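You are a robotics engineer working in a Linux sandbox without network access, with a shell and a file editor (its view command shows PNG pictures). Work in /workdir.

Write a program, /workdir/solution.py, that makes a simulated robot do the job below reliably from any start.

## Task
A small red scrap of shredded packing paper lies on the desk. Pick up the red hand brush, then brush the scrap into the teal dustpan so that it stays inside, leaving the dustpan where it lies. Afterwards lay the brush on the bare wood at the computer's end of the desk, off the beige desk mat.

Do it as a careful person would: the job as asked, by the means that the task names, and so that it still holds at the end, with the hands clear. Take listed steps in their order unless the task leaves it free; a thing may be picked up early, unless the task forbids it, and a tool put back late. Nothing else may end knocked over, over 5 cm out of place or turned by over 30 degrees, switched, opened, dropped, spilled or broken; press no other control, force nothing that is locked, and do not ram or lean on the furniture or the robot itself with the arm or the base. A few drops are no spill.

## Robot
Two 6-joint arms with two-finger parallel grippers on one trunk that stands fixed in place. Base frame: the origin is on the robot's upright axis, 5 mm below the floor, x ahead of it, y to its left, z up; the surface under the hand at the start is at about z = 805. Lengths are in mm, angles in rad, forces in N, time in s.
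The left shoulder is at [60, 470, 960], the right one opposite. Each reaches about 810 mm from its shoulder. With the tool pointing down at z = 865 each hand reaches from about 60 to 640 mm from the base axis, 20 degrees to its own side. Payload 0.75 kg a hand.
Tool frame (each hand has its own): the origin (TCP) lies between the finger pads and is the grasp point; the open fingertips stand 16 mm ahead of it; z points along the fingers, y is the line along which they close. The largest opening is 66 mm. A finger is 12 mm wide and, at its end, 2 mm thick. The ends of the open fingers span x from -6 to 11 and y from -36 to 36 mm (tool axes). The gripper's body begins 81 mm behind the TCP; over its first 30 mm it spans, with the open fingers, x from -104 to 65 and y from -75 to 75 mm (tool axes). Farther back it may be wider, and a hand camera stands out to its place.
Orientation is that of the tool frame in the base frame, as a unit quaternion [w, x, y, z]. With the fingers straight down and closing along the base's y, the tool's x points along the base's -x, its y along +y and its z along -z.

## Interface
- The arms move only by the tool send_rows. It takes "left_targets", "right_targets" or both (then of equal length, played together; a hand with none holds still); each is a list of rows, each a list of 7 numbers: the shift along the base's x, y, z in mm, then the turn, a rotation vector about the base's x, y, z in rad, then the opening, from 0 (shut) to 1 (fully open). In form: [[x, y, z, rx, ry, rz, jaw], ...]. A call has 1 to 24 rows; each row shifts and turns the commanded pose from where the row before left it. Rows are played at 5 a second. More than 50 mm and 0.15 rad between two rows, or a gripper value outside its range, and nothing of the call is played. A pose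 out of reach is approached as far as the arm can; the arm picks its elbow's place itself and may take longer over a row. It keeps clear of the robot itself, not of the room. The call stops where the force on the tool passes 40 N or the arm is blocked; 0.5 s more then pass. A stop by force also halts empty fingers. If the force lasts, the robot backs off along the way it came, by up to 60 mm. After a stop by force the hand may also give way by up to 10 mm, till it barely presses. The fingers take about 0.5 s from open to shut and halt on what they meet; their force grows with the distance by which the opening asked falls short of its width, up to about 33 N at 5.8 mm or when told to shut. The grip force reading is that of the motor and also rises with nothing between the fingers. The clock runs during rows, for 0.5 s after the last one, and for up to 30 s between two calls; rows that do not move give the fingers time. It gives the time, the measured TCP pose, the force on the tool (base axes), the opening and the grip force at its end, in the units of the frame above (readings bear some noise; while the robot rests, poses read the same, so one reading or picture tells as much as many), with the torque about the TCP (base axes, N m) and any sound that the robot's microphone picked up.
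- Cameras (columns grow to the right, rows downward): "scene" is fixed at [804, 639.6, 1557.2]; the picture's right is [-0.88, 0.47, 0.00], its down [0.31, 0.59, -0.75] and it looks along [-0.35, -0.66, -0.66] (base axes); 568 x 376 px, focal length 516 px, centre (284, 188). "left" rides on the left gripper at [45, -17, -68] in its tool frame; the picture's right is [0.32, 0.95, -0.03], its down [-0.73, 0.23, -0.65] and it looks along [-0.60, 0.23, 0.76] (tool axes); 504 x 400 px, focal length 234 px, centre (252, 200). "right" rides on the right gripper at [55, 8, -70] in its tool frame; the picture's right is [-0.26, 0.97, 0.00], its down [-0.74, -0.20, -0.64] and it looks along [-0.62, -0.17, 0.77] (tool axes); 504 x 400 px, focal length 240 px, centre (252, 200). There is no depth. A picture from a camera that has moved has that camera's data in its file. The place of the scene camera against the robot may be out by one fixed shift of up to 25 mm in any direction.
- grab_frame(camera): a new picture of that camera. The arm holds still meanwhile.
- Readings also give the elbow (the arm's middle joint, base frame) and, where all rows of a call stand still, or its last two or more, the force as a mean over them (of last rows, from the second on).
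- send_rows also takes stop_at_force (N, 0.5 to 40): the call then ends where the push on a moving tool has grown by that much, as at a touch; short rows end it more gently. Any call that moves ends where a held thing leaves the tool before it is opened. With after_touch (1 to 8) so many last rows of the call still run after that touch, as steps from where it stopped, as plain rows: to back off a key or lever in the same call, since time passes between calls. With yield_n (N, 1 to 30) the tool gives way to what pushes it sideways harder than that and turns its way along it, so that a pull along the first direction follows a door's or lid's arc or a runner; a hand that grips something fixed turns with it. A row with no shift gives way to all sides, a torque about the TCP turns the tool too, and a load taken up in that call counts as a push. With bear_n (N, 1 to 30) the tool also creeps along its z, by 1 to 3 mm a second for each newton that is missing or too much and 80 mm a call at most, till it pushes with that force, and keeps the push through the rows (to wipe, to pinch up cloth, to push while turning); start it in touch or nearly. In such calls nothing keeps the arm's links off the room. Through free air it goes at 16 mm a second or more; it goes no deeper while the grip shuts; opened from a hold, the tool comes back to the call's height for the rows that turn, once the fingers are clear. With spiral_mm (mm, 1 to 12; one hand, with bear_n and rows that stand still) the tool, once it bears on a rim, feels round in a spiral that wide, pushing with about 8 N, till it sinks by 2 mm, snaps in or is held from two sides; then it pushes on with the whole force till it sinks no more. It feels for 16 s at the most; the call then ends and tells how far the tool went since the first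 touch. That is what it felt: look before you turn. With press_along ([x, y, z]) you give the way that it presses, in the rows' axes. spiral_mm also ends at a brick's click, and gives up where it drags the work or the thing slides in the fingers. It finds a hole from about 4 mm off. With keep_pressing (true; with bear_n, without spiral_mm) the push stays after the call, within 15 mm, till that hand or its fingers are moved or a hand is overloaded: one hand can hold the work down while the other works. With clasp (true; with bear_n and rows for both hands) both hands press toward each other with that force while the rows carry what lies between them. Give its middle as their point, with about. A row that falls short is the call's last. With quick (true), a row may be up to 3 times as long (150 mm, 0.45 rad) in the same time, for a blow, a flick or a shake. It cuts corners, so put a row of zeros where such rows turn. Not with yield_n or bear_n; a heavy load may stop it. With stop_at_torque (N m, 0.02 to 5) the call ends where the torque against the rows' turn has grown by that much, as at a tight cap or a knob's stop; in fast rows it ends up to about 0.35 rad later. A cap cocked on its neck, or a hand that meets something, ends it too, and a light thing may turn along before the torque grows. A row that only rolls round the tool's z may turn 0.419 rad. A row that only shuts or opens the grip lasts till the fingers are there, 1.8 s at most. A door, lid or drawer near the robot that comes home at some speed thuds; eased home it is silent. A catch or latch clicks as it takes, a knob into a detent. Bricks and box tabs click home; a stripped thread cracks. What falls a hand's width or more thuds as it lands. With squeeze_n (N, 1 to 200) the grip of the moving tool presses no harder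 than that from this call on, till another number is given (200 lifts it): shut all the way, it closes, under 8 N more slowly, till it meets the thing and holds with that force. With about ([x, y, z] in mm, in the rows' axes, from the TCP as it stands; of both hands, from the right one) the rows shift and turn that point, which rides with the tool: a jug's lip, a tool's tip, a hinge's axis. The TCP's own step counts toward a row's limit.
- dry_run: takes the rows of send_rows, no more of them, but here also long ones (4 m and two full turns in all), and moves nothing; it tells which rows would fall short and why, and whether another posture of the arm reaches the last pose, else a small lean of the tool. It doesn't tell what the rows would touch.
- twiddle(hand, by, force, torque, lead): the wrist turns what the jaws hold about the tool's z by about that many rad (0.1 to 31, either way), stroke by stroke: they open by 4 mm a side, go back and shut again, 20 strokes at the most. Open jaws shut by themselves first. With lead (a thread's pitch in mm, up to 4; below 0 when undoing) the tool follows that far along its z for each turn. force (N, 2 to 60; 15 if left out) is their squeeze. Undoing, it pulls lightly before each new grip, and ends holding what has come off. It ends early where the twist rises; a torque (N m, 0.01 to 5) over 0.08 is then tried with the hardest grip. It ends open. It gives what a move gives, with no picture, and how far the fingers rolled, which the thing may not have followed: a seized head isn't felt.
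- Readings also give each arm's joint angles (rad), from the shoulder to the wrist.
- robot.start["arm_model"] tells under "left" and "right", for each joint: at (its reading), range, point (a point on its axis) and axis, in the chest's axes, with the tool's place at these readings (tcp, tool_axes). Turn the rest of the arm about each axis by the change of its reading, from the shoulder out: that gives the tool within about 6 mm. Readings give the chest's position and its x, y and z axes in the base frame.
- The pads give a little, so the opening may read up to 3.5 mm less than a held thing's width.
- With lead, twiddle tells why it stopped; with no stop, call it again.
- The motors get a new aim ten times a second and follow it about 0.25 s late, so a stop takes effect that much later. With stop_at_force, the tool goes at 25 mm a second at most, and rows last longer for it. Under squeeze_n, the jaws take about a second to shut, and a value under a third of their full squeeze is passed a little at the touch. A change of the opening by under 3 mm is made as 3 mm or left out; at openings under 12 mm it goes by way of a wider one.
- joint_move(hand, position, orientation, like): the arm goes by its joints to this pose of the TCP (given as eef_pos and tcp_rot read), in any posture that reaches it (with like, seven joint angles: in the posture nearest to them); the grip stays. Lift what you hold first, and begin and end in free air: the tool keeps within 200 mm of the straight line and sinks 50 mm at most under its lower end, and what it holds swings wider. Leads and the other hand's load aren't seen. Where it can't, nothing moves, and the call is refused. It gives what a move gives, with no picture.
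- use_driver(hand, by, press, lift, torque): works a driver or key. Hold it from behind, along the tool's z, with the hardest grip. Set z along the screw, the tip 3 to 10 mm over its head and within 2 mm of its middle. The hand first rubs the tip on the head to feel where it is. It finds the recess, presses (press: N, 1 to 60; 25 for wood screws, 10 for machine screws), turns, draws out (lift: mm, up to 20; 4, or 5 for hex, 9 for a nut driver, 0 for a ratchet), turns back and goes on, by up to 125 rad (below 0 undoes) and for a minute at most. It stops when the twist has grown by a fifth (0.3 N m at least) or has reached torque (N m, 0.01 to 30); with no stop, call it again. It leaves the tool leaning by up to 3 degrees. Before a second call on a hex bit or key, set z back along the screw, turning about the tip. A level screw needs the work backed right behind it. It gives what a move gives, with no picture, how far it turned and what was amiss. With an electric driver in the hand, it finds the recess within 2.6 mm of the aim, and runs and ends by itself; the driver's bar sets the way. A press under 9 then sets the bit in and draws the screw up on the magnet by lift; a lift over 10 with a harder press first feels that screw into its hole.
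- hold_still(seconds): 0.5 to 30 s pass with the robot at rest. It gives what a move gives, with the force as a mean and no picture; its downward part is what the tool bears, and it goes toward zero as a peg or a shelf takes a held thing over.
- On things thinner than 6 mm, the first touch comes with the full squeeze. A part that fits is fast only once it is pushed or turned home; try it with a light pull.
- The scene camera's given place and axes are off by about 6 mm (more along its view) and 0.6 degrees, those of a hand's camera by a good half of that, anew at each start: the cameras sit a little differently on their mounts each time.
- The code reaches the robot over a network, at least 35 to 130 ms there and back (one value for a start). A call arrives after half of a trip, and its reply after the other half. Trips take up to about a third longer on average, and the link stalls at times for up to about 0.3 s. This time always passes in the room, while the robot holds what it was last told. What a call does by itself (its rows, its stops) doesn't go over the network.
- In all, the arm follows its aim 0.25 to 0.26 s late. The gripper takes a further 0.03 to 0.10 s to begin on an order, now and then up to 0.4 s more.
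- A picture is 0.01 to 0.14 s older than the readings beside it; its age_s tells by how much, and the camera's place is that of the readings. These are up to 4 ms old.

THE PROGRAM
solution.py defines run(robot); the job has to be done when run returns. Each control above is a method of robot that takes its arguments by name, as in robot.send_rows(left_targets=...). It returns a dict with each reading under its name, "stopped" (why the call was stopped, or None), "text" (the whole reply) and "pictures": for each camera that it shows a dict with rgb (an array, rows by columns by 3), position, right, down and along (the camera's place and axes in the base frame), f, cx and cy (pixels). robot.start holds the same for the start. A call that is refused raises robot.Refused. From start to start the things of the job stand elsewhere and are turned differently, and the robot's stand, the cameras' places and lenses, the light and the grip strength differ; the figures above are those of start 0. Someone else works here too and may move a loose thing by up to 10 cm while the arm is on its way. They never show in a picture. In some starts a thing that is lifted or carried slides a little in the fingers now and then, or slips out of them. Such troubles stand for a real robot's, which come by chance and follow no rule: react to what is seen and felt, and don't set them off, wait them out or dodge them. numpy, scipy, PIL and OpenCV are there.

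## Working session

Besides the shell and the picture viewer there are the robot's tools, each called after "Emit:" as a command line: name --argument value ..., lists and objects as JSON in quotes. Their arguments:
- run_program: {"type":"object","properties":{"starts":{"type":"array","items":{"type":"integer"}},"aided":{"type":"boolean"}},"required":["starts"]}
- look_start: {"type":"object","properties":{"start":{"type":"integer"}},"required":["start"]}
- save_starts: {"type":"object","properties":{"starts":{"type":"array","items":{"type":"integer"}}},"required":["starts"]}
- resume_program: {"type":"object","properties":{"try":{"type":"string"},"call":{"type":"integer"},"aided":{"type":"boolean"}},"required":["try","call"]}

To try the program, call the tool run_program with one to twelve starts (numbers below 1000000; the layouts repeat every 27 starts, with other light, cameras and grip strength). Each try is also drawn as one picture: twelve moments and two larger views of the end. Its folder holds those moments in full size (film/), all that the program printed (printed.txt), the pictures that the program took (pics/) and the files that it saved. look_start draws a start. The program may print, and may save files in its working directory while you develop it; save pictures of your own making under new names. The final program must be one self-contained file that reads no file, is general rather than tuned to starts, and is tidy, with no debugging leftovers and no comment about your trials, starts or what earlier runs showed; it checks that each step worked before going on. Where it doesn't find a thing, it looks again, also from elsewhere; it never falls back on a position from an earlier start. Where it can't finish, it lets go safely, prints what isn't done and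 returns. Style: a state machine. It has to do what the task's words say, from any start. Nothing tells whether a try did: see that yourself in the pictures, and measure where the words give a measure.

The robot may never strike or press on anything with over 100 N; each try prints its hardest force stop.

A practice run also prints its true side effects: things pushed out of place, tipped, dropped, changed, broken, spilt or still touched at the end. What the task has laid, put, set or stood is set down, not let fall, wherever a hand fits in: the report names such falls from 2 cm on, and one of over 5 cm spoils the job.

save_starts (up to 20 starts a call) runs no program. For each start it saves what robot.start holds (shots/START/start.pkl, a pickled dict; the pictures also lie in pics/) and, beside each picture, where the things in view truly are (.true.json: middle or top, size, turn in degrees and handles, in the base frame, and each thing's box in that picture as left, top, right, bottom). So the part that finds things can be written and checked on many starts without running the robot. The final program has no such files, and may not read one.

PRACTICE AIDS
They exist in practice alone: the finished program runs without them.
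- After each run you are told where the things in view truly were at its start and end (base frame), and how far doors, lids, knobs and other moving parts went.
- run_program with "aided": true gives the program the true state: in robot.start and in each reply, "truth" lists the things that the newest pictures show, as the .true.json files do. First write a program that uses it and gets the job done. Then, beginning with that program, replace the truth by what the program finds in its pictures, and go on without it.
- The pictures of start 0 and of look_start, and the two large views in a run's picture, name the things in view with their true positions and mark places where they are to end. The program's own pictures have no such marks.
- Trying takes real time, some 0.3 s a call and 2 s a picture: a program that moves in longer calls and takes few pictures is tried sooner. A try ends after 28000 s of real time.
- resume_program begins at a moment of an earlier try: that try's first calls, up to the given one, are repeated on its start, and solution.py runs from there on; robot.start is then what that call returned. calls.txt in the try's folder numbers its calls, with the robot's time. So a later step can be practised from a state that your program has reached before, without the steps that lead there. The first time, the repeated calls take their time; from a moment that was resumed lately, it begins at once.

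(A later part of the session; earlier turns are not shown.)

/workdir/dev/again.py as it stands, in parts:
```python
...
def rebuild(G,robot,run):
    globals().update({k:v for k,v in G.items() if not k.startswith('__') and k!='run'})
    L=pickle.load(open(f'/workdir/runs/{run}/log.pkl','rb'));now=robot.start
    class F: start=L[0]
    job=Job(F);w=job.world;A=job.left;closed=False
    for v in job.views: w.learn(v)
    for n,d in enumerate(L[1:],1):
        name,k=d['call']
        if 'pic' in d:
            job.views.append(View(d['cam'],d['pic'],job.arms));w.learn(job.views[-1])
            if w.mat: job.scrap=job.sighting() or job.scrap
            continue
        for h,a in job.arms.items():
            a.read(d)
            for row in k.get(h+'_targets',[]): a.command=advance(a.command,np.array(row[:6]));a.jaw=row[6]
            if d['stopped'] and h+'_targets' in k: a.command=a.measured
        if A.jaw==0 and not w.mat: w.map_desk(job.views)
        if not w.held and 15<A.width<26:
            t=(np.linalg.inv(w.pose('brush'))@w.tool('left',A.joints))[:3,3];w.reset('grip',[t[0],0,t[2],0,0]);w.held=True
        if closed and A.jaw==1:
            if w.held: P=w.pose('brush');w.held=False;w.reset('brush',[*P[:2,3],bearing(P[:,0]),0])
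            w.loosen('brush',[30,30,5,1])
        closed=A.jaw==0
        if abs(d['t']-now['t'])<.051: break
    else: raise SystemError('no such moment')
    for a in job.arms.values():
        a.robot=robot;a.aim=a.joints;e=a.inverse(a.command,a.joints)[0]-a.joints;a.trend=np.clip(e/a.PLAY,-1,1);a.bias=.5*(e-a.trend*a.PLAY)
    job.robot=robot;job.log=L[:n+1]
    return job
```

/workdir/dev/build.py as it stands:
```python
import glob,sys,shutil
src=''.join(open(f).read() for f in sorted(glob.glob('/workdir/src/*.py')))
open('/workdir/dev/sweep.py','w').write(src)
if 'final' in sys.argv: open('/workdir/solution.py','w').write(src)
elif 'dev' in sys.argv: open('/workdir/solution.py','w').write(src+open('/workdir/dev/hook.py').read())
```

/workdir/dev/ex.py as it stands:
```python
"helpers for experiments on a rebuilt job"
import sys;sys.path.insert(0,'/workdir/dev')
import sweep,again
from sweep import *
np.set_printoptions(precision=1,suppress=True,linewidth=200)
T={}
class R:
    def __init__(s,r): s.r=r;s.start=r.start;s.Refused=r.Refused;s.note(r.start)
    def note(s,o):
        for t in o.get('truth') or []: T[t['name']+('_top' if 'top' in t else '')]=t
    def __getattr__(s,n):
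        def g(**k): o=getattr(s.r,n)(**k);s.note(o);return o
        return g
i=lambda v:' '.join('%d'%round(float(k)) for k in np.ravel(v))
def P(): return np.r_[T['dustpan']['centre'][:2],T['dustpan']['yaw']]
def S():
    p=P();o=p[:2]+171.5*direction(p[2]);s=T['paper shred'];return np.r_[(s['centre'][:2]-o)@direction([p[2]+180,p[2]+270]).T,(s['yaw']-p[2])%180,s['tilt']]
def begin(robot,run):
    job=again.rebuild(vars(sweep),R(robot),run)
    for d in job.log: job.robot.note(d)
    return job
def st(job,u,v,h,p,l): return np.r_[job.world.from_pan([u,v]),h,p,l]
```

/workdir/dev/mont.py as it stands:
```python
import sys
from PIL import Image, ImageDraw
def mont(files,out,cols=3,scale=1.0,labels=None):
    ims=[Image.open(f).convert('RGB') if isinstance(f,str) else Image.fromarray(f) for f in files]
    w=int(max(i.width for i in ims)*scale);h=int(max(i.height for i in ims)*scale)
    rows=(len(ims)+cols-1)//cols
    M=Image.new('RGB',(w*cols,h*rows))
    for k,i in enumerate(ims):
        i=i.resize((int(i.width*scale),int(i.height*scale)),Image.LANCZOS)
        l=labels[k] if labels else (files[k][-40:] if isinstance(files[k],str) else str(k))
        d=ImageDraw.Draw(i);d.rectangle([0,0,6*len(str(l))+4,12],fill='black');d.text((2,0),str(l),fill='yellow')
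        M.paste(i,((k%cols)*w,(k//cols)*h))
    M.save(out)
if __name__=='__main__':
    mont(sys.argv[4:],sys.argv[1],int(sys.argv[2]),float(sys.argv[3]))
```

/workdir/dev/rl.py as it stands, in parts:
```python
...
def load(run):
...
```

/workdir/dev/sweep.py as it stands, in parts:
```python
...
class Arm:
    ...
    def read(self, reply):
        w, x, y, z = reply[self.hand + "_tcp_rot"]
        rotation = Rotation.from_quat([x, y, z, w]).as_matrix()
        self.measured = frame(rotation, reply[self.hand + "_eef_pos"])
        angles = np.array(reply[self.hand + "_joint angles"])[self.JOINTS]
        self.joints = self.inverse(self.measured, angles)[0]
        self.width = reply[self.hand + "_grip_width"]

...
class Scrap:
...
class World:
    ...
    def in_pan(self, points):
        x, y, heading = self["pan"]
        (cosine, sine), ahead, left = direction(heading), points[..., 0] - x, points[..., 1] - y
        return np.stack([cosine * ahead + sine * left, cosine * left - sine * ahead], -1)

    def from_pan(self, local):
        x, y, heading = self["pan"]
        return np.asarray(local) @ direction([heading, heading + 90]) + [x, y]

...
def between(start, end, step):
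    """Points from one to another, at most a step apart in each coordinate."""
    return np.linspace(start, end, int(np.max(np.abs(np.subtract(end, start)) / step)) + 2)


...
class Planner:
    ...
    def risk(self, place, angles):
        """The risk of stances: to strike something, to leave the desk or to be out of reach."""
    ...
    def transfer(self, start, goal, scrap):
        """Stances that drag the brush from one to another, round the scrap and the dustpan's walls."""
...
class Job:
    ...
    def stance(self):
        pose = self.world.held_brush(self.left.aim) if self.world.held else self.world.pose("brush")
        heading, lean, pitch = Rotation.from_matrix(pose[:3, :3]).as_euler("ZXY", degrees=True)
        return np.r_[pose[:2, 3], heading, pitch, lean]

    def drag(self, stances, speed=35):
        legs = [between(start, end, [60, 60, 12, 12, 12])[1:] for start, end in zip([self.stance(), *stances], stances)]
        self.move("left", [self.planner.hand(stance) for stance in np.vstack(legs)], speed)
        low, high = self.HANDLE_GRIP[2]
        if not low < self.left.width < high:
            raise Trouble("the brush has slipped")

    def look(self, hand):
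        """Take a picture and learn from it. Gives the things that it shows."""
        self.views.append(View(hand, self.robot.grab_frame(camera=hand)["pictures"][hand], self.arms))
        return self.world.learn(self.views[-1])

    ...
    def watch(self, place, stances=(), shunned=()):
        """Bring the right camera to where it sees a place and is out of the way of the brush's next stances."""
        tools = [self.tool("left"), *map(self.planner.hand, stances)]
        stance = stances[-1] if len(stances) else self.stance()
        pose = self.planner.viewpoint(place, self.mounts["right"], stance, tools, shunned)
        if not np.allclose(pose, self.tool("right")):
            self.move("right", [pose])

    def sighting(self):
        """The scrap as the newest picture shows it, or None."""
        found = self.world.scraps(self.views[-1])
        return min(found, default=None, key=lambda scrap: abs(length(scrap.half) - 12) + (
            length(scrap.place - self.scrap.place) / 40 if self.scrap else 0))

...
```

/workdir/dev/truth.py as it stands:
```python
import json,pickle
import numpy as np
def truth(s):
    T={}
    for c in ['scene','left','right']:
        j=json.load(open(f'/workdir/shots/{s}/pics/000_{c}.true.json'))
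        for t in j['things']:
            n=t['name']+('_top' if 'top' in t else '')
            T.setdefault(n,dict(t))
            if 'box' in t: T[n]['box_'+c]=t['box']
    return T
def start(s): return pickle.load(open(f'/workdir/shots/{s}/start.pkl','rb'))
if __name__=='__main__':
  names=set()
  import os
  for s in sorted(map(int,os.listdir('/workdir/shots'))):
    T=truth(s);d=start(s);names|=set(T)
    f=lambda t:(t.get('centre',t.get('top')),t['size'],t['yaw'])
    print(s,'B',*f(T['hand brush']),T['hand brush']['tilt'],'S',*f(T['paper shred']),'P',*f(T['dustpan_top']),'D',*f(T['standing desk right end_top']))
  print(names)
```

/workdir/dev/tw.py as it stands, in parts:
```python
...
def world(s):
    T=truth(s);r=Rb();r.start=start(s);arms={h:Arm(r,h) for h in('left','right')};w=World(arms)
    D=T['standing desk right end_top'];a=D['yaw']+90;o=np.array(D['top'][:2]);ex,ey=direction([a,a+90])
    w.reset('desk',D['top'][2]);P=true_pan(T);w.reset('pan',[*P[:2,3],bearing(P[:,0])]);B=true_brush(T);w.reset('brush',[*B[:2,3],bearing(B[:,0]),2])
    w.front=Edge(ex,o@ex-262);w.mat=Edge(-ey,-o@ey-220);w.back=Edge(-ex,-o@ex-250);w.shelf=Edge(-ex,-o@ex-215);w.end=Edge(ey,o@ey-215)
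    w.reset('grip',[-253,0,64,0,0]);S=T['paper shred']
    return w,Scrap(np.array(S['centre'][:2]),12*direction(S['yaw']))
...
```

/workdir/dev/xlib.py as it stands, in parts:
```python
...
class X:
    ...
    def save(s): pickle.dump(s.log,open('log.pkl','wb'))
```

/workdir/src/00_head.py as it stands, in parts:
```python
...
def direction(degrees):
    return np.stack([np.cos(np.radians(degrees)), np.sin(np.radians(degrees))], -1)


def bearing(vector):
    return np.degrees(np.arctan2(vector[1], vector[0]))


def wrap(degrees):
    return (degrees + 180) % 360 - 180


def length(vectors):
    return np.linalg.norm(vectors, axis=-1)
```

```bash
cd /workdir && ls runs | tail -30; cat runs/026*/res.txt; cat dev/hook.py; cat dev/e10.py dev/tw.py
```

```text
008_start0
009_start0
010_start0
011_start0
011_start16
011_start25
011_start3
012_start16
013_start16
014_start16
015_start16
016_start0
017_start7
018_start0
019_start0
019_start16
020_start16
021_start16
021_start25
022_start1
022_start15
023_start0
023_start1
023_start11
023_start16
023_start2
023_start8
024_start8
025_start8
026_start8
(3, -34, 8, 18) 0 OK   -55 -9 36 0 | 25 -15 76 10 | 25 pan 0 0 0
(3, -34, 32, 18) 3 OK   -46 -50 131 0 | 31 -51 95 10 | 31 pan 0 0 0
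(3, -18, 20, 18) 1 OK   -41 -24 137 0 | 23 -27 95 10 | 23 pan 0 0 0
(8, -12, 20, 45) 2 OK   -44 -37 142 0 | 16 -35 101 10 | 16 pan 0 0 0

# ======== development hook ========
import sys
sys.path.insert(0, '/workdir/dev')
import spy
run = spy.wrap(globals())
from tw import *
import time
ims=[];ss=list(map(int,sys.argv[1:])) or list(range(27))
for s in ss:
    w,S=world(s);p=Planner(w);t=time.time();c,ch=p.route(S);im=sketch(w)
    print(s,'%.1f %.1fs'%(c,time.time()-t),w.in_pan(S.place).round(),*['| phi%d h%d p%d a%d -> %s'%(STYLES[k.style,0],k.start[2],k.start[3],STYLES[k.style,3],w.in_pan(k.target).round()) for k in ch])
    for k in ch: stance(im,k.start,(0,180,0));stance(im,k.end,(0,0,255));cv2.arrowedLine(im,F(k.scrap),F(k.target),(255,0,0),2)
    ims.append(im)
mont(ims,'/workdir/dev/m.png',min(7,len(ss)),.35 if len(ss)>8 else .6,ss)
"worlds from truth, and plan drawings"
from rl import *
from truth import truth,start
def world(s):
    T=truth(s);r=Rb();r.start=start(s);arms={h:Arm(r,h) for h in('left','right')};w=World(arms)
    D=T['standing desk right end_top'];a=D['yaw']+90;o=np.array(D['top'][:2]);ex,ey=direction([a,a+90])
    w.reset('desk',D['top'][2]);P=true_pan(T);w.reset('pan',[*P[:2,3],bearing(P[:,0])]);B=true_brush(T);w.reset('brush',[*B[:2,3],bearing(B[:,0]),2])
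    w.front=Edge(ex,o@ex-262);w.mat=Edge(-ey,-o@ey-220);w.back=Edge(-ex,-o@ex-250);w.shelf=Edge(-ex,-o@ex-215);w.end=Edge(ey,o@ey-215)
    w.reset('grip',[-253,0,64,0,0]);S=T['paper shred']
    return w,Scrap(np.array(S['centre'][:2]),12*direction(S['yaw']))
F=lambda p:(int(400-p[1]),int(850-p[0]))
def sketch(w):
    im=np.full((750,800,3),255,np.uint8)
    for e in(w.front,w.mat,w.back,w.end):
        c=e.inward*e.offset;t=e.inward[::-1]*[1,-1]*2000;cv2.line(im,F(c-t),F(c+t),(0,0,0),1)
    for l in([[0,122],[205,122],[205,-122],[0,-122]],[[205,12],[342,12],[342,-12],[205,-12]]): cv2.polylines(im,[np.array([F(p) for p in w.from_pan(l)])],False,(0,150,150),3)
    cv2.polylines(im,[np.array([F(p) for p in w.from_pan([[0,122],[0,-122]])])],False,(0,150,150),1)
    return im
def stance(im,c,col): cv2.line(im,F(c[:2]),F(c[:2]-150*direction(c[2])),col,2);cv2.line(im,F(c[:2]),F(c[:2]-253*direction(c[2])),col,1)
```

View /workdir/start0/pics/000_scene.png

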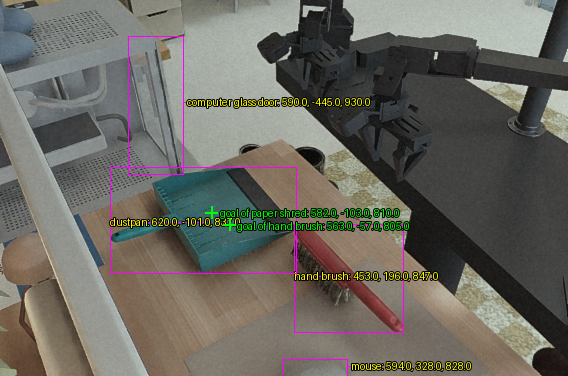

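```bash
cd /workdir/dev && python build.py && python e10.py 2 3 13 16 23 25 11 24 2>&1 | cut -c1-330
```

```text
2 11.5 5.2s [376. -89.] | phi88 h-39 p4 a-36 -> [ 300. -178.] | phi88 h-89 p8 a-27 -> [ 180. -178.] | phi0 h-5 p12 a0 -> [ -48. -160.] | phi-77 h-26 p20 a-17 -> [-16. -15.] | phi-88 h-66 p14 a-21 -> [105.  45.]
3 43.7 1.9s [410. -62.] | phi88 h-56 p4 a-36 -> [ 255. -178.] | phi0 h-11 p12 a0 -> [ -16. -146.] | phi-55 h-53 p20 a-17 -> [30. 45.] | phi-112 h-49 p8 a-27 -> [88. 70.]
13 13.9 2.8s [ 381. -144.] | phi88 h-82 p4 a-36 -> [ 255. -178.] | phi0 h-13 p12 a0 -> [ -30. -160.] | phi-66 h-42 p20 a-17 -> [-16. -70.] | phi-100 h-62 p20 a-17 -> [ 88. -15.]
16 14.1 2.6s [ 346. -239.] | phi0 h-12 p12 a0 -> [  65. -178.] | phi0 h-18 p12 a0 -> [ -30. -146.] | phi-66 h-34 p20 a-17 -> [-16. -70.] | phi-77 h-67 p20 a-17 -> [105.  15.]
23 19.1 3.0s [ 413. -102.] | phi88 h-83 p4 a-36 -> [ 255. -178.] | phi0 h-27 p12 a0 -> [ -16. -146.] | phi-55 h-48 p20 a-17 -> [-30. -45.] | phi-77 h-59 p20 a-17 -> [-16. -15.] | phi-100 h-64 p14 a-21 -> [65. 45.] | phi-88 h-80 p8 a-27 -> [105.  70.]
25 52.5 1.6s [398.  -4.] | phi88 h-37 p5 a-17 -> [ 255. -178.] | phi0 h-6 p12 a0 -> [ -16. -146.] | phi-55 h-48 p20 a-17 -> [30. 45.] | phi-100 h-61 p8 a-27 -> [105.  70.]
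11 7.3 4.8s [ 158. -154.] | phi180 h-83 p22 a-12 -> [ -48. -160.] | phi88 h-76 p8 a-27 -> [-75.  92.] | phi-88 h-20 p4 a-36 -> [105.  15.]
24 10.6 3.8s [ 306. -140.] | phi88 h-53 p4 a-36 -> [ 255. -178.] | phi0 h-5 p12 a0 -> [ -30. -160.] | phi-77 h-15 p20 a-17 -> [-30. -45.] | phi-88 h-70 p20 a-17 -> [105.  15.]
```

View /workdir/dev/m.png

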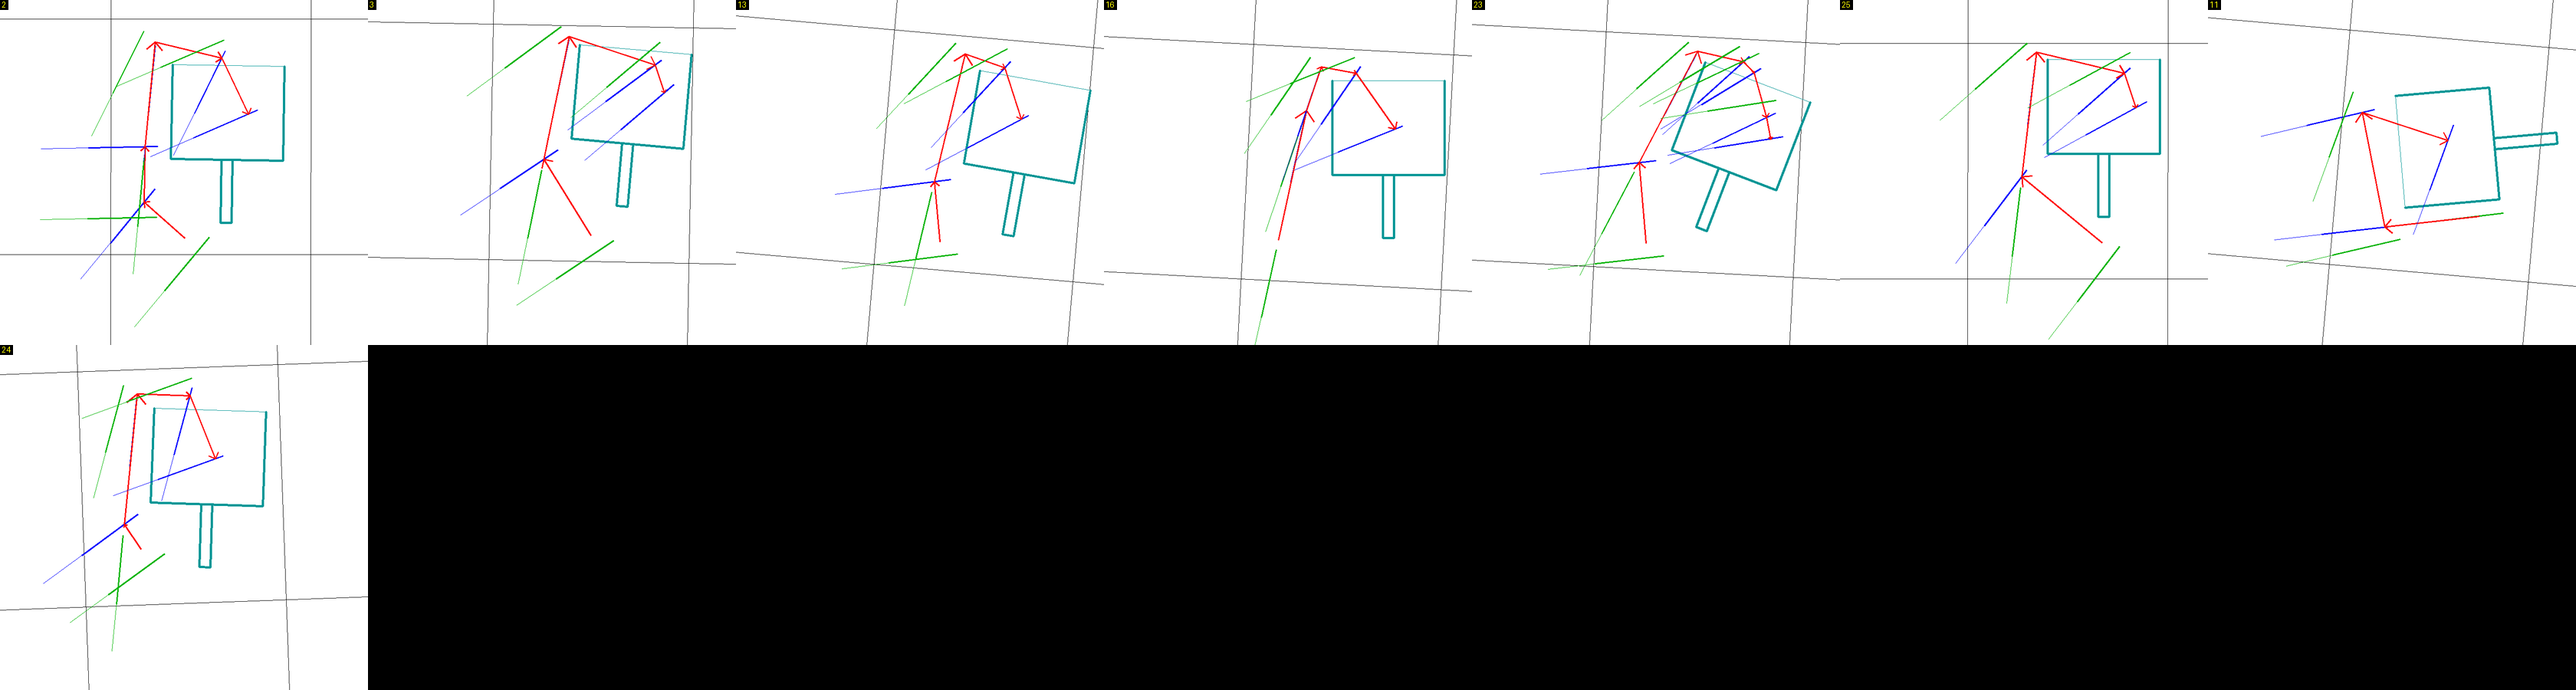

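```bash
cd /workdir/dev && cat > e14.py <<'E'
from tw import *
np.set_printoptions(precision=0,suppress=True)
for s in (3,30,25,23,13,16):
    T=truth(s);w,S=world(s);D=T['standing desk right end_top'];a=D['yaw']+90;o=np.array(D['top'][:2]);E=direction([a,a+90])
    print(s,'pan',w['pan'],'desk',o,round(a,1),'corners(desk)',(w.from_pan([[0,-122],[0,122]])-o)@E.T)
    for n,t in T.items():
        if 'centre' not in t: continue
        c=(np.array(t['centre'][:2])-o)@E.T
        if 200<c[0]<450 and -330<c[1]<260 and t['centre'][2]-t['size'][2]/2<D['top'][2]+30 and t['centre'][2]>D['top'][2] and (s==25 or 'keycap box' in n):
            C=np.array(t['centre'][:2])+np.array([[x,y] for x in(-.5,.5) for y in(-.5,.5)])*t['size'][:2]@direction([t['yaw'],t['yaw']+90])
            L=w.in_pan(C);print('   ',n,t['size'],L[np.argsort(-L[:,0])[:2]].ravel())
E
python e14.py; python mont.py m.png 2 1.3 ../shots/3/pics/000_scene.png ../shots/25/pics/000_scene.png
```

```text
3 pan [ 742. -182.  175.] desk [543. -88.] -1.0 corners(desk) [[ 209.   31.]
 [ 192. -212.]]
30 pan [ 742. -182.  175.] desk [543. -88.] -1.0 corners(desk) [[ 209.   31.]
 [ 192. -212.]]
25 pan [ 720. -173.  180.] desk [506. -98.] 0.0 corners(desk) [[ 214.   47.]
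 [ 214. -197.]]
23 pan [ 671. -221.  159.] desk [520. -98.] -3.0 corners(desk) [[ 195.    1.]
 [ 120. -231.]]
13 pan [ 675. -251.  170.] desk [ 517. -142.] -5.0 corners(desk) [[ 177.   27.]
 [ 156. -216.]]
16 pan [ 674. -218.  180.] desk [ 493. -132.] -3.0 corners(desk) [[ 179.   45.]
 [ 192. -198.]]
```

View /workdir/dev/m.png

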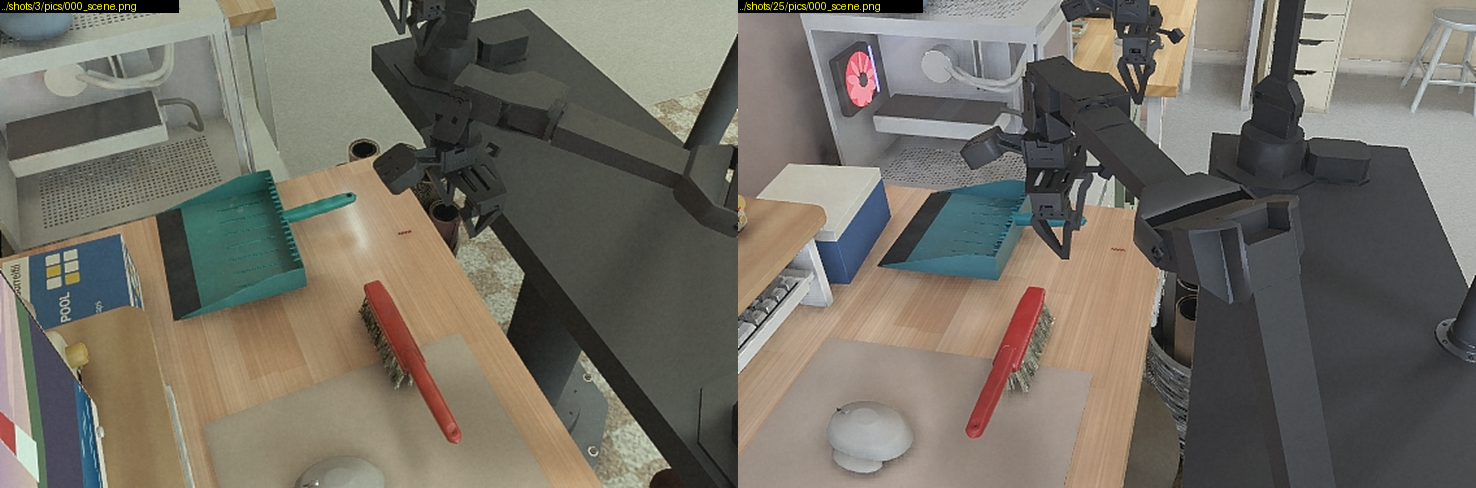

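```bash
cd /workdir/dev && python - <<'E'
from truth import truth
import collections
c=collections.Counter()
for s in range(40): c.update(truth(s).keys())
print(dict(c))
import pickle
L=pickle.load(open('../runs/023_start16/log.pkl','rb'))
T={}
for d in L:
    for t in d.get('truth') or []: T[t['name']]=t
for n,t in T.items():
    if 'key' in n or 'shred' in n: print({k:v for k,v in t.items() if k!='box'})
E
sed -n '/^FIND/,$p' ../runs/023_start16/spy.txt | sed 's/grip.*//' | cut -c1-170 | head -40
```

```text
{'hand brush': 40, 'paper shred': 39, 'dustpan_top': 40, 'standing desk right end_top': 40, 'desk down button': 19, 'desk up button': 18, 'desk sitting height button': 23, 'desk standing height button': 24, 'dustpan': 40, 'mouse': 30, 'computer glass door': 36, 'desk keyboard second control key': 6, 'desk keyboard menu key': 5, 'desk keyboard second shift key': 4, 'mouse scroll wheel': 8, 'mini radio tuning dial': 3, 'desk keyboard function key': 3, 'monitor power button': 1, 'desk keyboard enter key': 4, 'spare keyboard': 1, 'desk keyboard backslash key': 4, 'computer': 1, 'desk keyboard quote key': 1, 'desk keyboard backspace key': 1, 'desk keyboard close-bracket key': 1}
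{'name': 'paper shred', 'centre': [697.0, -80.0, 808.0], 'size': [23.0, 5.0, 3.0], 'yaw': 63.0, 'tilt': 0, 'foot_top_z': [806.0, 809.0]}
{'name': 'desk keyboard menu key', 'centre': [571.0, 417.0, 835.0], 'handles': [[571.0, 417.0, 839.0]], 'moves': 'slides', 'axis': [0.0, 0.0, -1.0], 'now': -0.0, 'shut_open': [0.0, 4.0]}
{'name': 'desk keyboard function key', 'centre': [572.0, 441.0, 835.0], 'handles': [[572.0, 441.0, 839.0]], 'moves': 'slides', 'axis': [0.0, 0.0, -1.0], 'now': -0.0, 'shut_open': [0.0, 4.0]}
{'name': 'desk keyboard slash key', 'centre': [591.0, 443.0, 835.0], 'handles': [[591.0, 443.0, 839.0]], 'moves': 'slides', 'axis': [0.0, 0.0, -1.0], 'now': -0.0, 'shut_open': [0.0, 4.0]}
{'name': 'desk keyboard period key', 'centre': [591.0, 462.0, 835.0], 'handles': [[591.0, 462.0, 839.0]], 'moves': 'slides', 'axis': [0.0, 0.0, -1.0], 'now': -0.0, 'shut_open': [0.0, 4.0]}
{'name': 'spare keyboard', 'centre': [790.0, 204.0, 896.0], 'size': [301.0, 111.0, 32.0], 'yaw': -93.0, 'tilt': 0, 'foot_top_z': [880.0, 912.0]}
{'name': 'desk keyboard second control key', 'centre': [571.0, 393.0, 835.0], 'handles': [[571.0, 393.0, 840.0]], 'moves': 'slides', 'axis': [0.0, 0.0, -1.0], 'now': -0.0, 'shut_open': [0.0, 4.0]}
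{'name': 'desk keyboard semicolon key', 'centre': [610.0, 452.0, 835.0], 'handles': [[610.0, 452.0, 838.0]], 'moves': 'slides', 'axis': [0.0, 0.0, -1.0], 'now': -0.0, 'shut_open': [0.0, 4.0]}
{'name': 'desk keyboard second shift key', 'centre': [590.0, 407.0, 835.0], 'handles': [[590.0, 407.0, 839.0]], 'moves': 'slides', 'axis': [0.0, 0.0, -1.0], 'now': -0.0, 'shut_open': [0.0, 4.0]}
{'name': 'desk keyboard enter key', 'centre': [609.0, 402.0, 835.0], 'handles': [[609.0, 402.0, 838.0]], 'moves': 'slides', 'axis': [0.0, 0.0, -1.0], 'now': -0.0, 'shut_open': [0.0, 4.0]}
{'name': 'desk keyboard backslash key', 'centre': [628.0, 395.0, 835.0], 'handles': [[628.0, 395.0, 839.0]], 'moves': 'slides', 'axis': [0.0, 0.0, -1.0], 'now': -0.0, 'shut_open': [0.0, 4.0]}
{'name': 'desk keyboard backspace key', 'centre': [647.0, 399.0, 836.0], 'handles': [[647.0, 399.0, 840.0]], 'moves': 'slides', 'axis': [0.0, 0.0, -1.0], 'now': -0.0, 'shut_open': [0.0, 4.0]}
{'name': 'keycap box', 'centre': [830.0, -138.0, 860.0], 'size': [200.0, 170.0, 108.0], 'yaw': -85.0, 'tilt': 180, 'foot_top_z': [806.0, 914.0]}
FIND_SCRAP @25 t30
    pic 27 r bp b(155 0.99 1.7) p(134 0.95 1.0) sc[344 -241 L22]
   -> S[344 -241]  TRUE S[346 -239 a57 t0] dpan[0 0 0] berr[-3 -1 z3 y-0.1] 
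APPROACH @27 t34
    plan 13.9 7.2s | phi0 h-12 p12 a0 ->[65 -178] +3
   -> S[344 -241]  TRUE S[346 -239 a57 t0] dpan[0 0 0] berr[-3 -4 z-28 y-0.7] 
SWEEP @29 t48
    pic 30 r p b(0 0.00 0.0) p(104 0.99 0.4) sc[344 -240 L20]
   -> S[65 -178]  TRUE S[67 -184 a77 t0] dpan[0 0 0] berr[1 -3 z2 y-0.0] 
FIND_SCRAP @33 t55
    pic 35 r bp b(197 0.98 1.6) p(65 0.97 0.9) sc[64 -183 L18]
   -> S[64 -183]  TRUE S[67 -184 a77 t0] dpan[0 0 0] berr[-1 -2 z2 y-0.4] 
APPROACH @35 t56
    plan 10.7 5.2s | phi0 h-20 p12 a0 ->[-30 -146] +2
   -> S[64 -183]  TRUE S[67 -184 a77 t0] dpan[0 0 0] berr[-3 -3 z1 y0.8] 
SWEEP @37 t66
    pic 38 r b b(101 1.00 0.8) p(0 0.00 0.0) sc[65 -182 L20]
   -> S[-30 -146]  TRUE S[-26 -154 a69 t0] dpan[0 0 0] berr[-1 -1 z2 y0.6] 
FIND_SCRAP @41 t70
    pic 42 r b b(115 0.99 1.2) p(0 0.00 0.0) sc[-28 -152 L19]
   -> S[-28 -152]  TRUE S[-26 -154 a69 t0] dpan[0 0 0] berr[0 0 z2 y-0.5] 
APPROACH @42 t70
    plan 8.4 5.1s | phi-55 h-39 p20 a-17 ->[-16 -15] +1
   -> S[-28 -152]  TRUE S[-26 -154 a69 t0] dpan[0 0 0] berr[-3 0 z2 y0.5] 
SWEEP @44 t80
    pic 45 r b b(33 0.74 1.6) p(0 0.00 0.0) sc[-28 -152 L22]
   -> S[-16 -15]  TRUE S[-22 -138 a63 t0] dpan[0 0 0] berr[2 -2 z1 y0.6] 
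FIND_SCRAP @48 t86
    pic 51 r bp b(196 1.00 3.7) p(177 0.83 1.9)
    pic 53 r bp b(100 0.96 1.5) p(97 0.94 0.7)
    pic 55 r bp b(81 0.93 0.4) p(141 0.97 1.0)
    pic 57 r bp b(37 0.97 0.4) p(202 1.00 1.0)
   TROUBLE the scrap is not in sight  TRUE S[-22 -138 a63 t0] dpan[0 0 0] berr[1 0 z1 y0.3]
     ~~~~^^^^^^^^^^
  File "solution.py", line 1067, in run
    state = state()
  File "/workdir/dev/spy.py", line 42, in g
    try: r=f(job)
           ~^^^^^
  File "solution.py", line 1009, in find_scrap
```

```bash
cd /workdir && cat > solution.py <<'E'
import sys;sys.path.insert(0,'/workdir/dev')
from ex import *
import pickle
def run(robot):
    j=begin(robot,'023_start16');rng=np.random.default_rng(1);out=[];w=j.world;pl=j.planner
    j.robot.grab_frame(camera='scene')
    c=w.from_pan([310,-190]);SP=lambda:w.from_pan(S()[:2])
    j.watch(c,[np.r_[c+d,h,20,l] for d in([0,-110],[80,0],[-80,0],[-60,-80]) for h in(-90,-20) for l in(-30,30)])
    n=0
    while len(out)<130 and n<5000:
        n+=1;s=SP()
        if length(s-c)>130: print('lost');break
        course=bearing(c-s)+rng.uniform(-1,1)*(180 if length(c-s)<15 else 65 if length(c-s)<50 else 30)
        phi=rng.choice([55,70,90,115,140])*rng.choice([-1,1]);h=wrap(course-phi)
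        if not -100<h<-20: continue
        p=rng.choice([8,14,20,27]);a=rng.choice([-2,-7,-13,-22]);l=rng.choice([-20,0,20,35])
        way=direction(course);t=s-a*direction(h);A=np.r_[t-way*40,h,p,-np.sign(phi)*l];B=A+np.r_[way*90,0,0,0]
        if max(pl.risk(k[:2],k[2:]) for k in(A,B,np.r_[A[:3],0,0]))>1: continue
        s0=S()
        j.drag(pl.transfer(j.stance(),np.r_[A[:3],5,0],Scrap(s,np.zeros(2)))[::-2][::-1]+[np.r_[A[:3],-1,0]])
        if len(out)%10==0: j.look('right')
        j.drag([A]);pre=length(S()[:2]-s0[:2]);s=SP();j.drag(between(A,B,18),30);d=SP()-s
        j.drag([np.r_[B[:2]-way*25,h,p,0]]);e=SP()-s
        out.append((abs(phi),p,l,a,np.sign(phi),d@way,d@direction(h)-d@way*np.cos(np.radians(phi)),(np.sign(phi)*(s0[2]+w['pan'][2]-h))%180,pre,length(e-d),len(out)))
        pickle.dump(out,open('res.pkl','wb'))
    print(len(out))
E
```

```text
(no output)
```

Emit:
resume_program --try "023_start16" --call 27 --aided true

```text
start 16: the program crashed; ended at 34 s after 0 calls; force stops 0; side effects: hand brush is still touched; picture: runs/027_start16/film.png
truly, at the start (base frame, mm): hand brush middle [416.0, 133.0, 847.0], turned -93.0 degrees; paper shred middle [329.0, 21.0, 807.0], turned 57.0 degrees; dustpan top [541.0, -218.0, 811.0], turned 0.0 degrees; standing desk right end top [493.0, -132.0, 806.0], turned -93.0 degrees; mouse middle [573.0, 246.0, 829.0], turned -105.0 degrees; dustpan middle [503.0, -218.0, 837.0], turned 0.0 degrees; computer glass door middle [469.0, -520.0, 931.0], turned to 0.0 degrees (shut 0.0, open 100.0); desk keyboard menu key middle [571.0, 417.0, 835.0], slid to -0.0 (shut 0.0, open 4.0); desk keyboard function key middle [572.0, 441.0, 835.0], slid to -0.0 (shut 0.0, open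 4.0)
truly, at the end (base frame, mm): hand brush middle [416.0, 161.0, 867.0], turned -93.0 degrees; paper shred middle [329.0, 21.0, 807.0], turned 57.0 degrees; dustpan top [541.0, -218.0, 811.0], turned 0.0 degrees; standing desk right end top [493.0, -132.0, 806.0], turned -93.0 degrees; mouse middle [573.0, 246.0, 829.0], turned -105.0 degrees; desk keyboard menu key middle [571.0, 417.0, 835.0], slid to -0.0 (shut 0.0, open 4.0); desk keyboard function key middle [572.0, 441.0, 835.0], slid to -0.0 (shut 0.0, open 4.0); desk keyboard slash key middle [591.0, 443.0, 835.0], slid to -0.0 (shut 0.0, open 4.0); desk keyboard period key middle [591.0, 462.0, 835.0], slid to -0.0 (shut 0.0, open 4.0); wrist rest middle [471.0, 525.0, 818.0], turned -91.0 degrees; desk keyboard l key middle [610.0, 471.0, 835.0], slid to -0.0 (shut 0.0, open 4.0); dustpan middle [503.0, -218.0, 837.0], turned 0.0 degrees; desk mat middle [531.0, 527.0, 807.0], turned -93.0 degrees; desk keyboard k key middle [610.0, 490.0, 835.0], slid to -0.0 (shut 0.0, open 4.0); desk keyboard i key middle [629.0, 494.0, 835.0], slid to -0.0 (shut 0.0, open 4.0); desk keyboard u key middle [630.0, 513.0, 835.0], slid to -0.0 (shut 0.0, open 4.0)
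truly, parts that move: computer glass door turns from 0 (shut) to 100 (open) degrees: 0 at the start, 0 to 0 on the way, 0 at the end; desk keyboard menu key slides from 0 (shut) to 4 (open) mm: -0 at the start, -0 to -0 on the way, -0 at the end; desk keyboard function key slides from 0 (shut) to 4 (open) mm: -0 at the start, -0 to -0 on the way, -0 at the end; desk keyboard slash key slides from 0 (shut) to 4 (open) mm: -0 at the start, -0 to -0 on the way, -0 at the end; desk keyboard period key slides from 0 (shut) to 4 (open) mm: -0 at the start, -0 to -0 on the way, -0 at the end; mini radio tuning dial turns from 0 (shut) to 270 (open) degrees: 0 at the start, 0 to 0 on the way, 0 at the end; mini radio power button slides from 0 (shut) to 2 (open) mm: -0 at the start, -0 to -0 on the way, -0 at the end; desk keyboard l key slides from 0 (shut) to 4 (open) mm: -0 at the start, -0 to -0 on the way, -0 at the end
Traceback (most recent call last):
  File "solution.py", line 5, in run
    j=begin(robot,'023_start16');rng=np.random.default_rng(1);out=[];w=j.world;pl=j.planner
  File "/workdir/dev/ex.py", line 19, in begin
    job=again.rebuild(vars(sweep),R(robot),run)
  File "/workdir/dev/again.py", line 27, in rebuild
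    else: raise SystemError('no such moment')
          ^^^^^^^^^^^^^^^^^^^^^^^^^^^^^^^^^^^
SystemError: no such moment
```

```bash
cd /workdir && python - <<'E'
s=open('dev/again.py').read()
s=s.replace("""job.sighting() or job.scrap
            continue""","""job.sighting() or job.scrap
            if abs(d.get('t',-9)-now['t'])<.051: break
            continue""")
open('dev/again.py','w').write(s)
import pickle
L=pickle.load(open('runs/023_start16/log.pkl','rb'));print([(k,L[k].get('t'),L[k]['call'][0]) for k in range(24,30)], list(L[27]))
E
```

```text
[(24, 29.7, 'send_rows'), (25, 30.9, 'send_rows'), (26, 34.1, 'send_rows'), (27, None, 'grab_frame'), (28, 43.6, 'send_rows'), (29, 48.5, 'send_rows')] ['stopped', 'text', 'taken', 'truth', 'call', 'cam', 'pic']
```

Emit:
resume_program --try "023_start16" --call 26 --aided true

```text
start 16: the program crashed; ended at 91 s after 24 calls; force stops 1, the hardest at 40 N; side effects: hand brush is still touched; hand brush/tuft0 is still touched; picture: runs/028_start16/film.png
truly, at the start (base frame, mm): hand brush middle [416.0, 133.0, 847.0], turned -93.0 degrees; paper shred middle [329.0, 21.0, 807.0], turned 57.0 degrees; dustpan top [541.0, -218.0, 811.0], turned 0.0 degrees; standing desk right end top [493.0, -132.0, 806.0], turned -93.0 degrees; mouse middle [573.0, 246.0, 829.0], turned -105.0 degrees; dustpan middle [503.0, -218.0, 837.0], turned 0.0 degrees; computer glass door middle [469.0, -520.0, 931.0], turned to 0.0 degrees (shut 0.0, open 100.0); desk keyboard menu key middle [571.0, 417.0, 835.0], slid to -0.0 (shut 0.0, open 4.0); desk keyboard function key middle [572.0, 441.0, 835.0], slid to -0.0 (shut 0.0, open 4.0)
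truly, at the end (base frame, mm): hand brush middle [193.0, 23.0, 855.0], turned -14.0 degrees; dustpan top [541.0, -218.0, 811.0], turned 0.0 degrees; standing desk right end top [493.0, -132.0, 806.0], turned -93.0 degrees; dustpan middle [503.0, -218.0, 838.0], turned 0.0 degrees; computer glass door middle [469.0, -520.0, 931.0], turned to 0.0 degrees (shut 0.0, open 100.0); mini radio tuning dial middle [802.0, 49.0, 1017.0], turned to 0.0 degrees (shut 0.0, open 270.0); mini radio power button middle [810.0, 38.0, 983.0], slid to -0.0 (shut 0.0, open 2.0)
truly, parts that move: computer glass door turns from 0 (shut) to 100 (open) degrees: 0 at the start, 0 to 0 on the way, 0 at the end; desk keyboard menu key slides from 0 (shut) to 4 (open) mm: -0 at the start, -0 to -0 on the way, -0 at the end; desk keyboard function key slides from 0 (shut) to 4 (open) mm: -0 at the start, -0 to -0 on the way, -0 at the end; desk keyboard slash key slides from 0 (shut) to 4 (open) mm: -0 at the start, -0 to -0 on the way, -0 at the end; desk keyboard period key slides from 0 (shut) to 4 (open) mm: -0 at the start, -0 to -0 on the way, -0 at the end; mini radio tuning dial turns from 0 (shut) to 270 (open) degrees: 0 at the start, 0 to 0 on the way, 0 at the end; mini radio power button slides from 0 (shut) to 2 (open) mm: -0 at the start, -0 to -0 on the way, -0 at the end; desk keyboard l key slides from 0 (shut) to 4 (open) mm: -0 at the start, -0 to -0 on the way, -0 at the end
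Traceback (most recent call last):
  File "solution.py", line 20, in run
    j.drag(pl.transfer(j.stance(),np.r_[A[:3],5,0],Scrap(s,np.zeros(2)))[::-2][::-1]+[np.r_[A[:3],-1,0]])
    ~~~~~~^^^^^^^^^^^^^^^^^^^^^^^^^^^^^^^^^^^^^^^^^^^^^^^^^^^^^^^^^^^^^^^^^^^^^^^^^^^^^^^^^^^^^^^^^^^^^^^
  File "/workdir/dev/sweep.py", line 922, in drag
    self.move("left", [self.planner.hand(stance) for stance in np.vstack(legs)], speed)
    ~~~~~~~~~^^^^^^^^^^^^^^^^^^^^^^^^^^^^^^^^^^^^^^^^^^^^^^^^^^^^^^^^^^^^^^^^^^^^^^^^^^
  File "/workdir/dev/sweep.py", line 906, in move
    arm.follow(path)
    ~~~~~~~~~~^^^^^^
  File "/workdir/dev/sweep.py", line 170, in follow
    self.send(rows, **options)
    ~~~~~~~~~^^^^^^^^^^^^^^^^^
  File "/workdir/dev/sweep.py", line 158, in send
    raise Trouble(reply["stopped"])
sweep.Trouble: stopped in row 8 (left hand): the force on the tool passed its limit at 40 N (the readings are from after the stop); the commanded pose is now the measured one
```

```bash
cd /workdir && ls runs/028_start16/film | tail -4; python - <<'E'
from PIL import Image
im=Image.open('/workdir/runs/028_start16/film.png');print(im.size);w,h=im.size
im.crop((0,int(h*.58),w,h)).resize((1200,int(1200*h*.42/w))).save('/workdir/dev/m.png')
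import pickle,numpy as np
np.set_printoptions(precision=0,suppress=True);print(np.array(pickle.load(open('/workdir/runs/028_start16/res.pkl','rb'))))
E
```

```text
08_62s.png
09_72s.png
10_88s.png
11_91s.png
(1280, 1000)
[[ 55.  14.  35. -13.   1.   0.   0. 138.   0.   0.   0.]
 [ 55.  27.  35. -22.   1.   0.   0. 145.   0.   0.   1.]
 [ 55.  14.  20.  -2.   1.   0.   0. 143.   0.   0.   2.]
 [ 55.   8.   0. -22.   1.   0.   0. 152.   0.   0.   3.]
 [ 55.  20.  35. -22.  -1.   0.   0.  95.   0.   0.   4.]]
```

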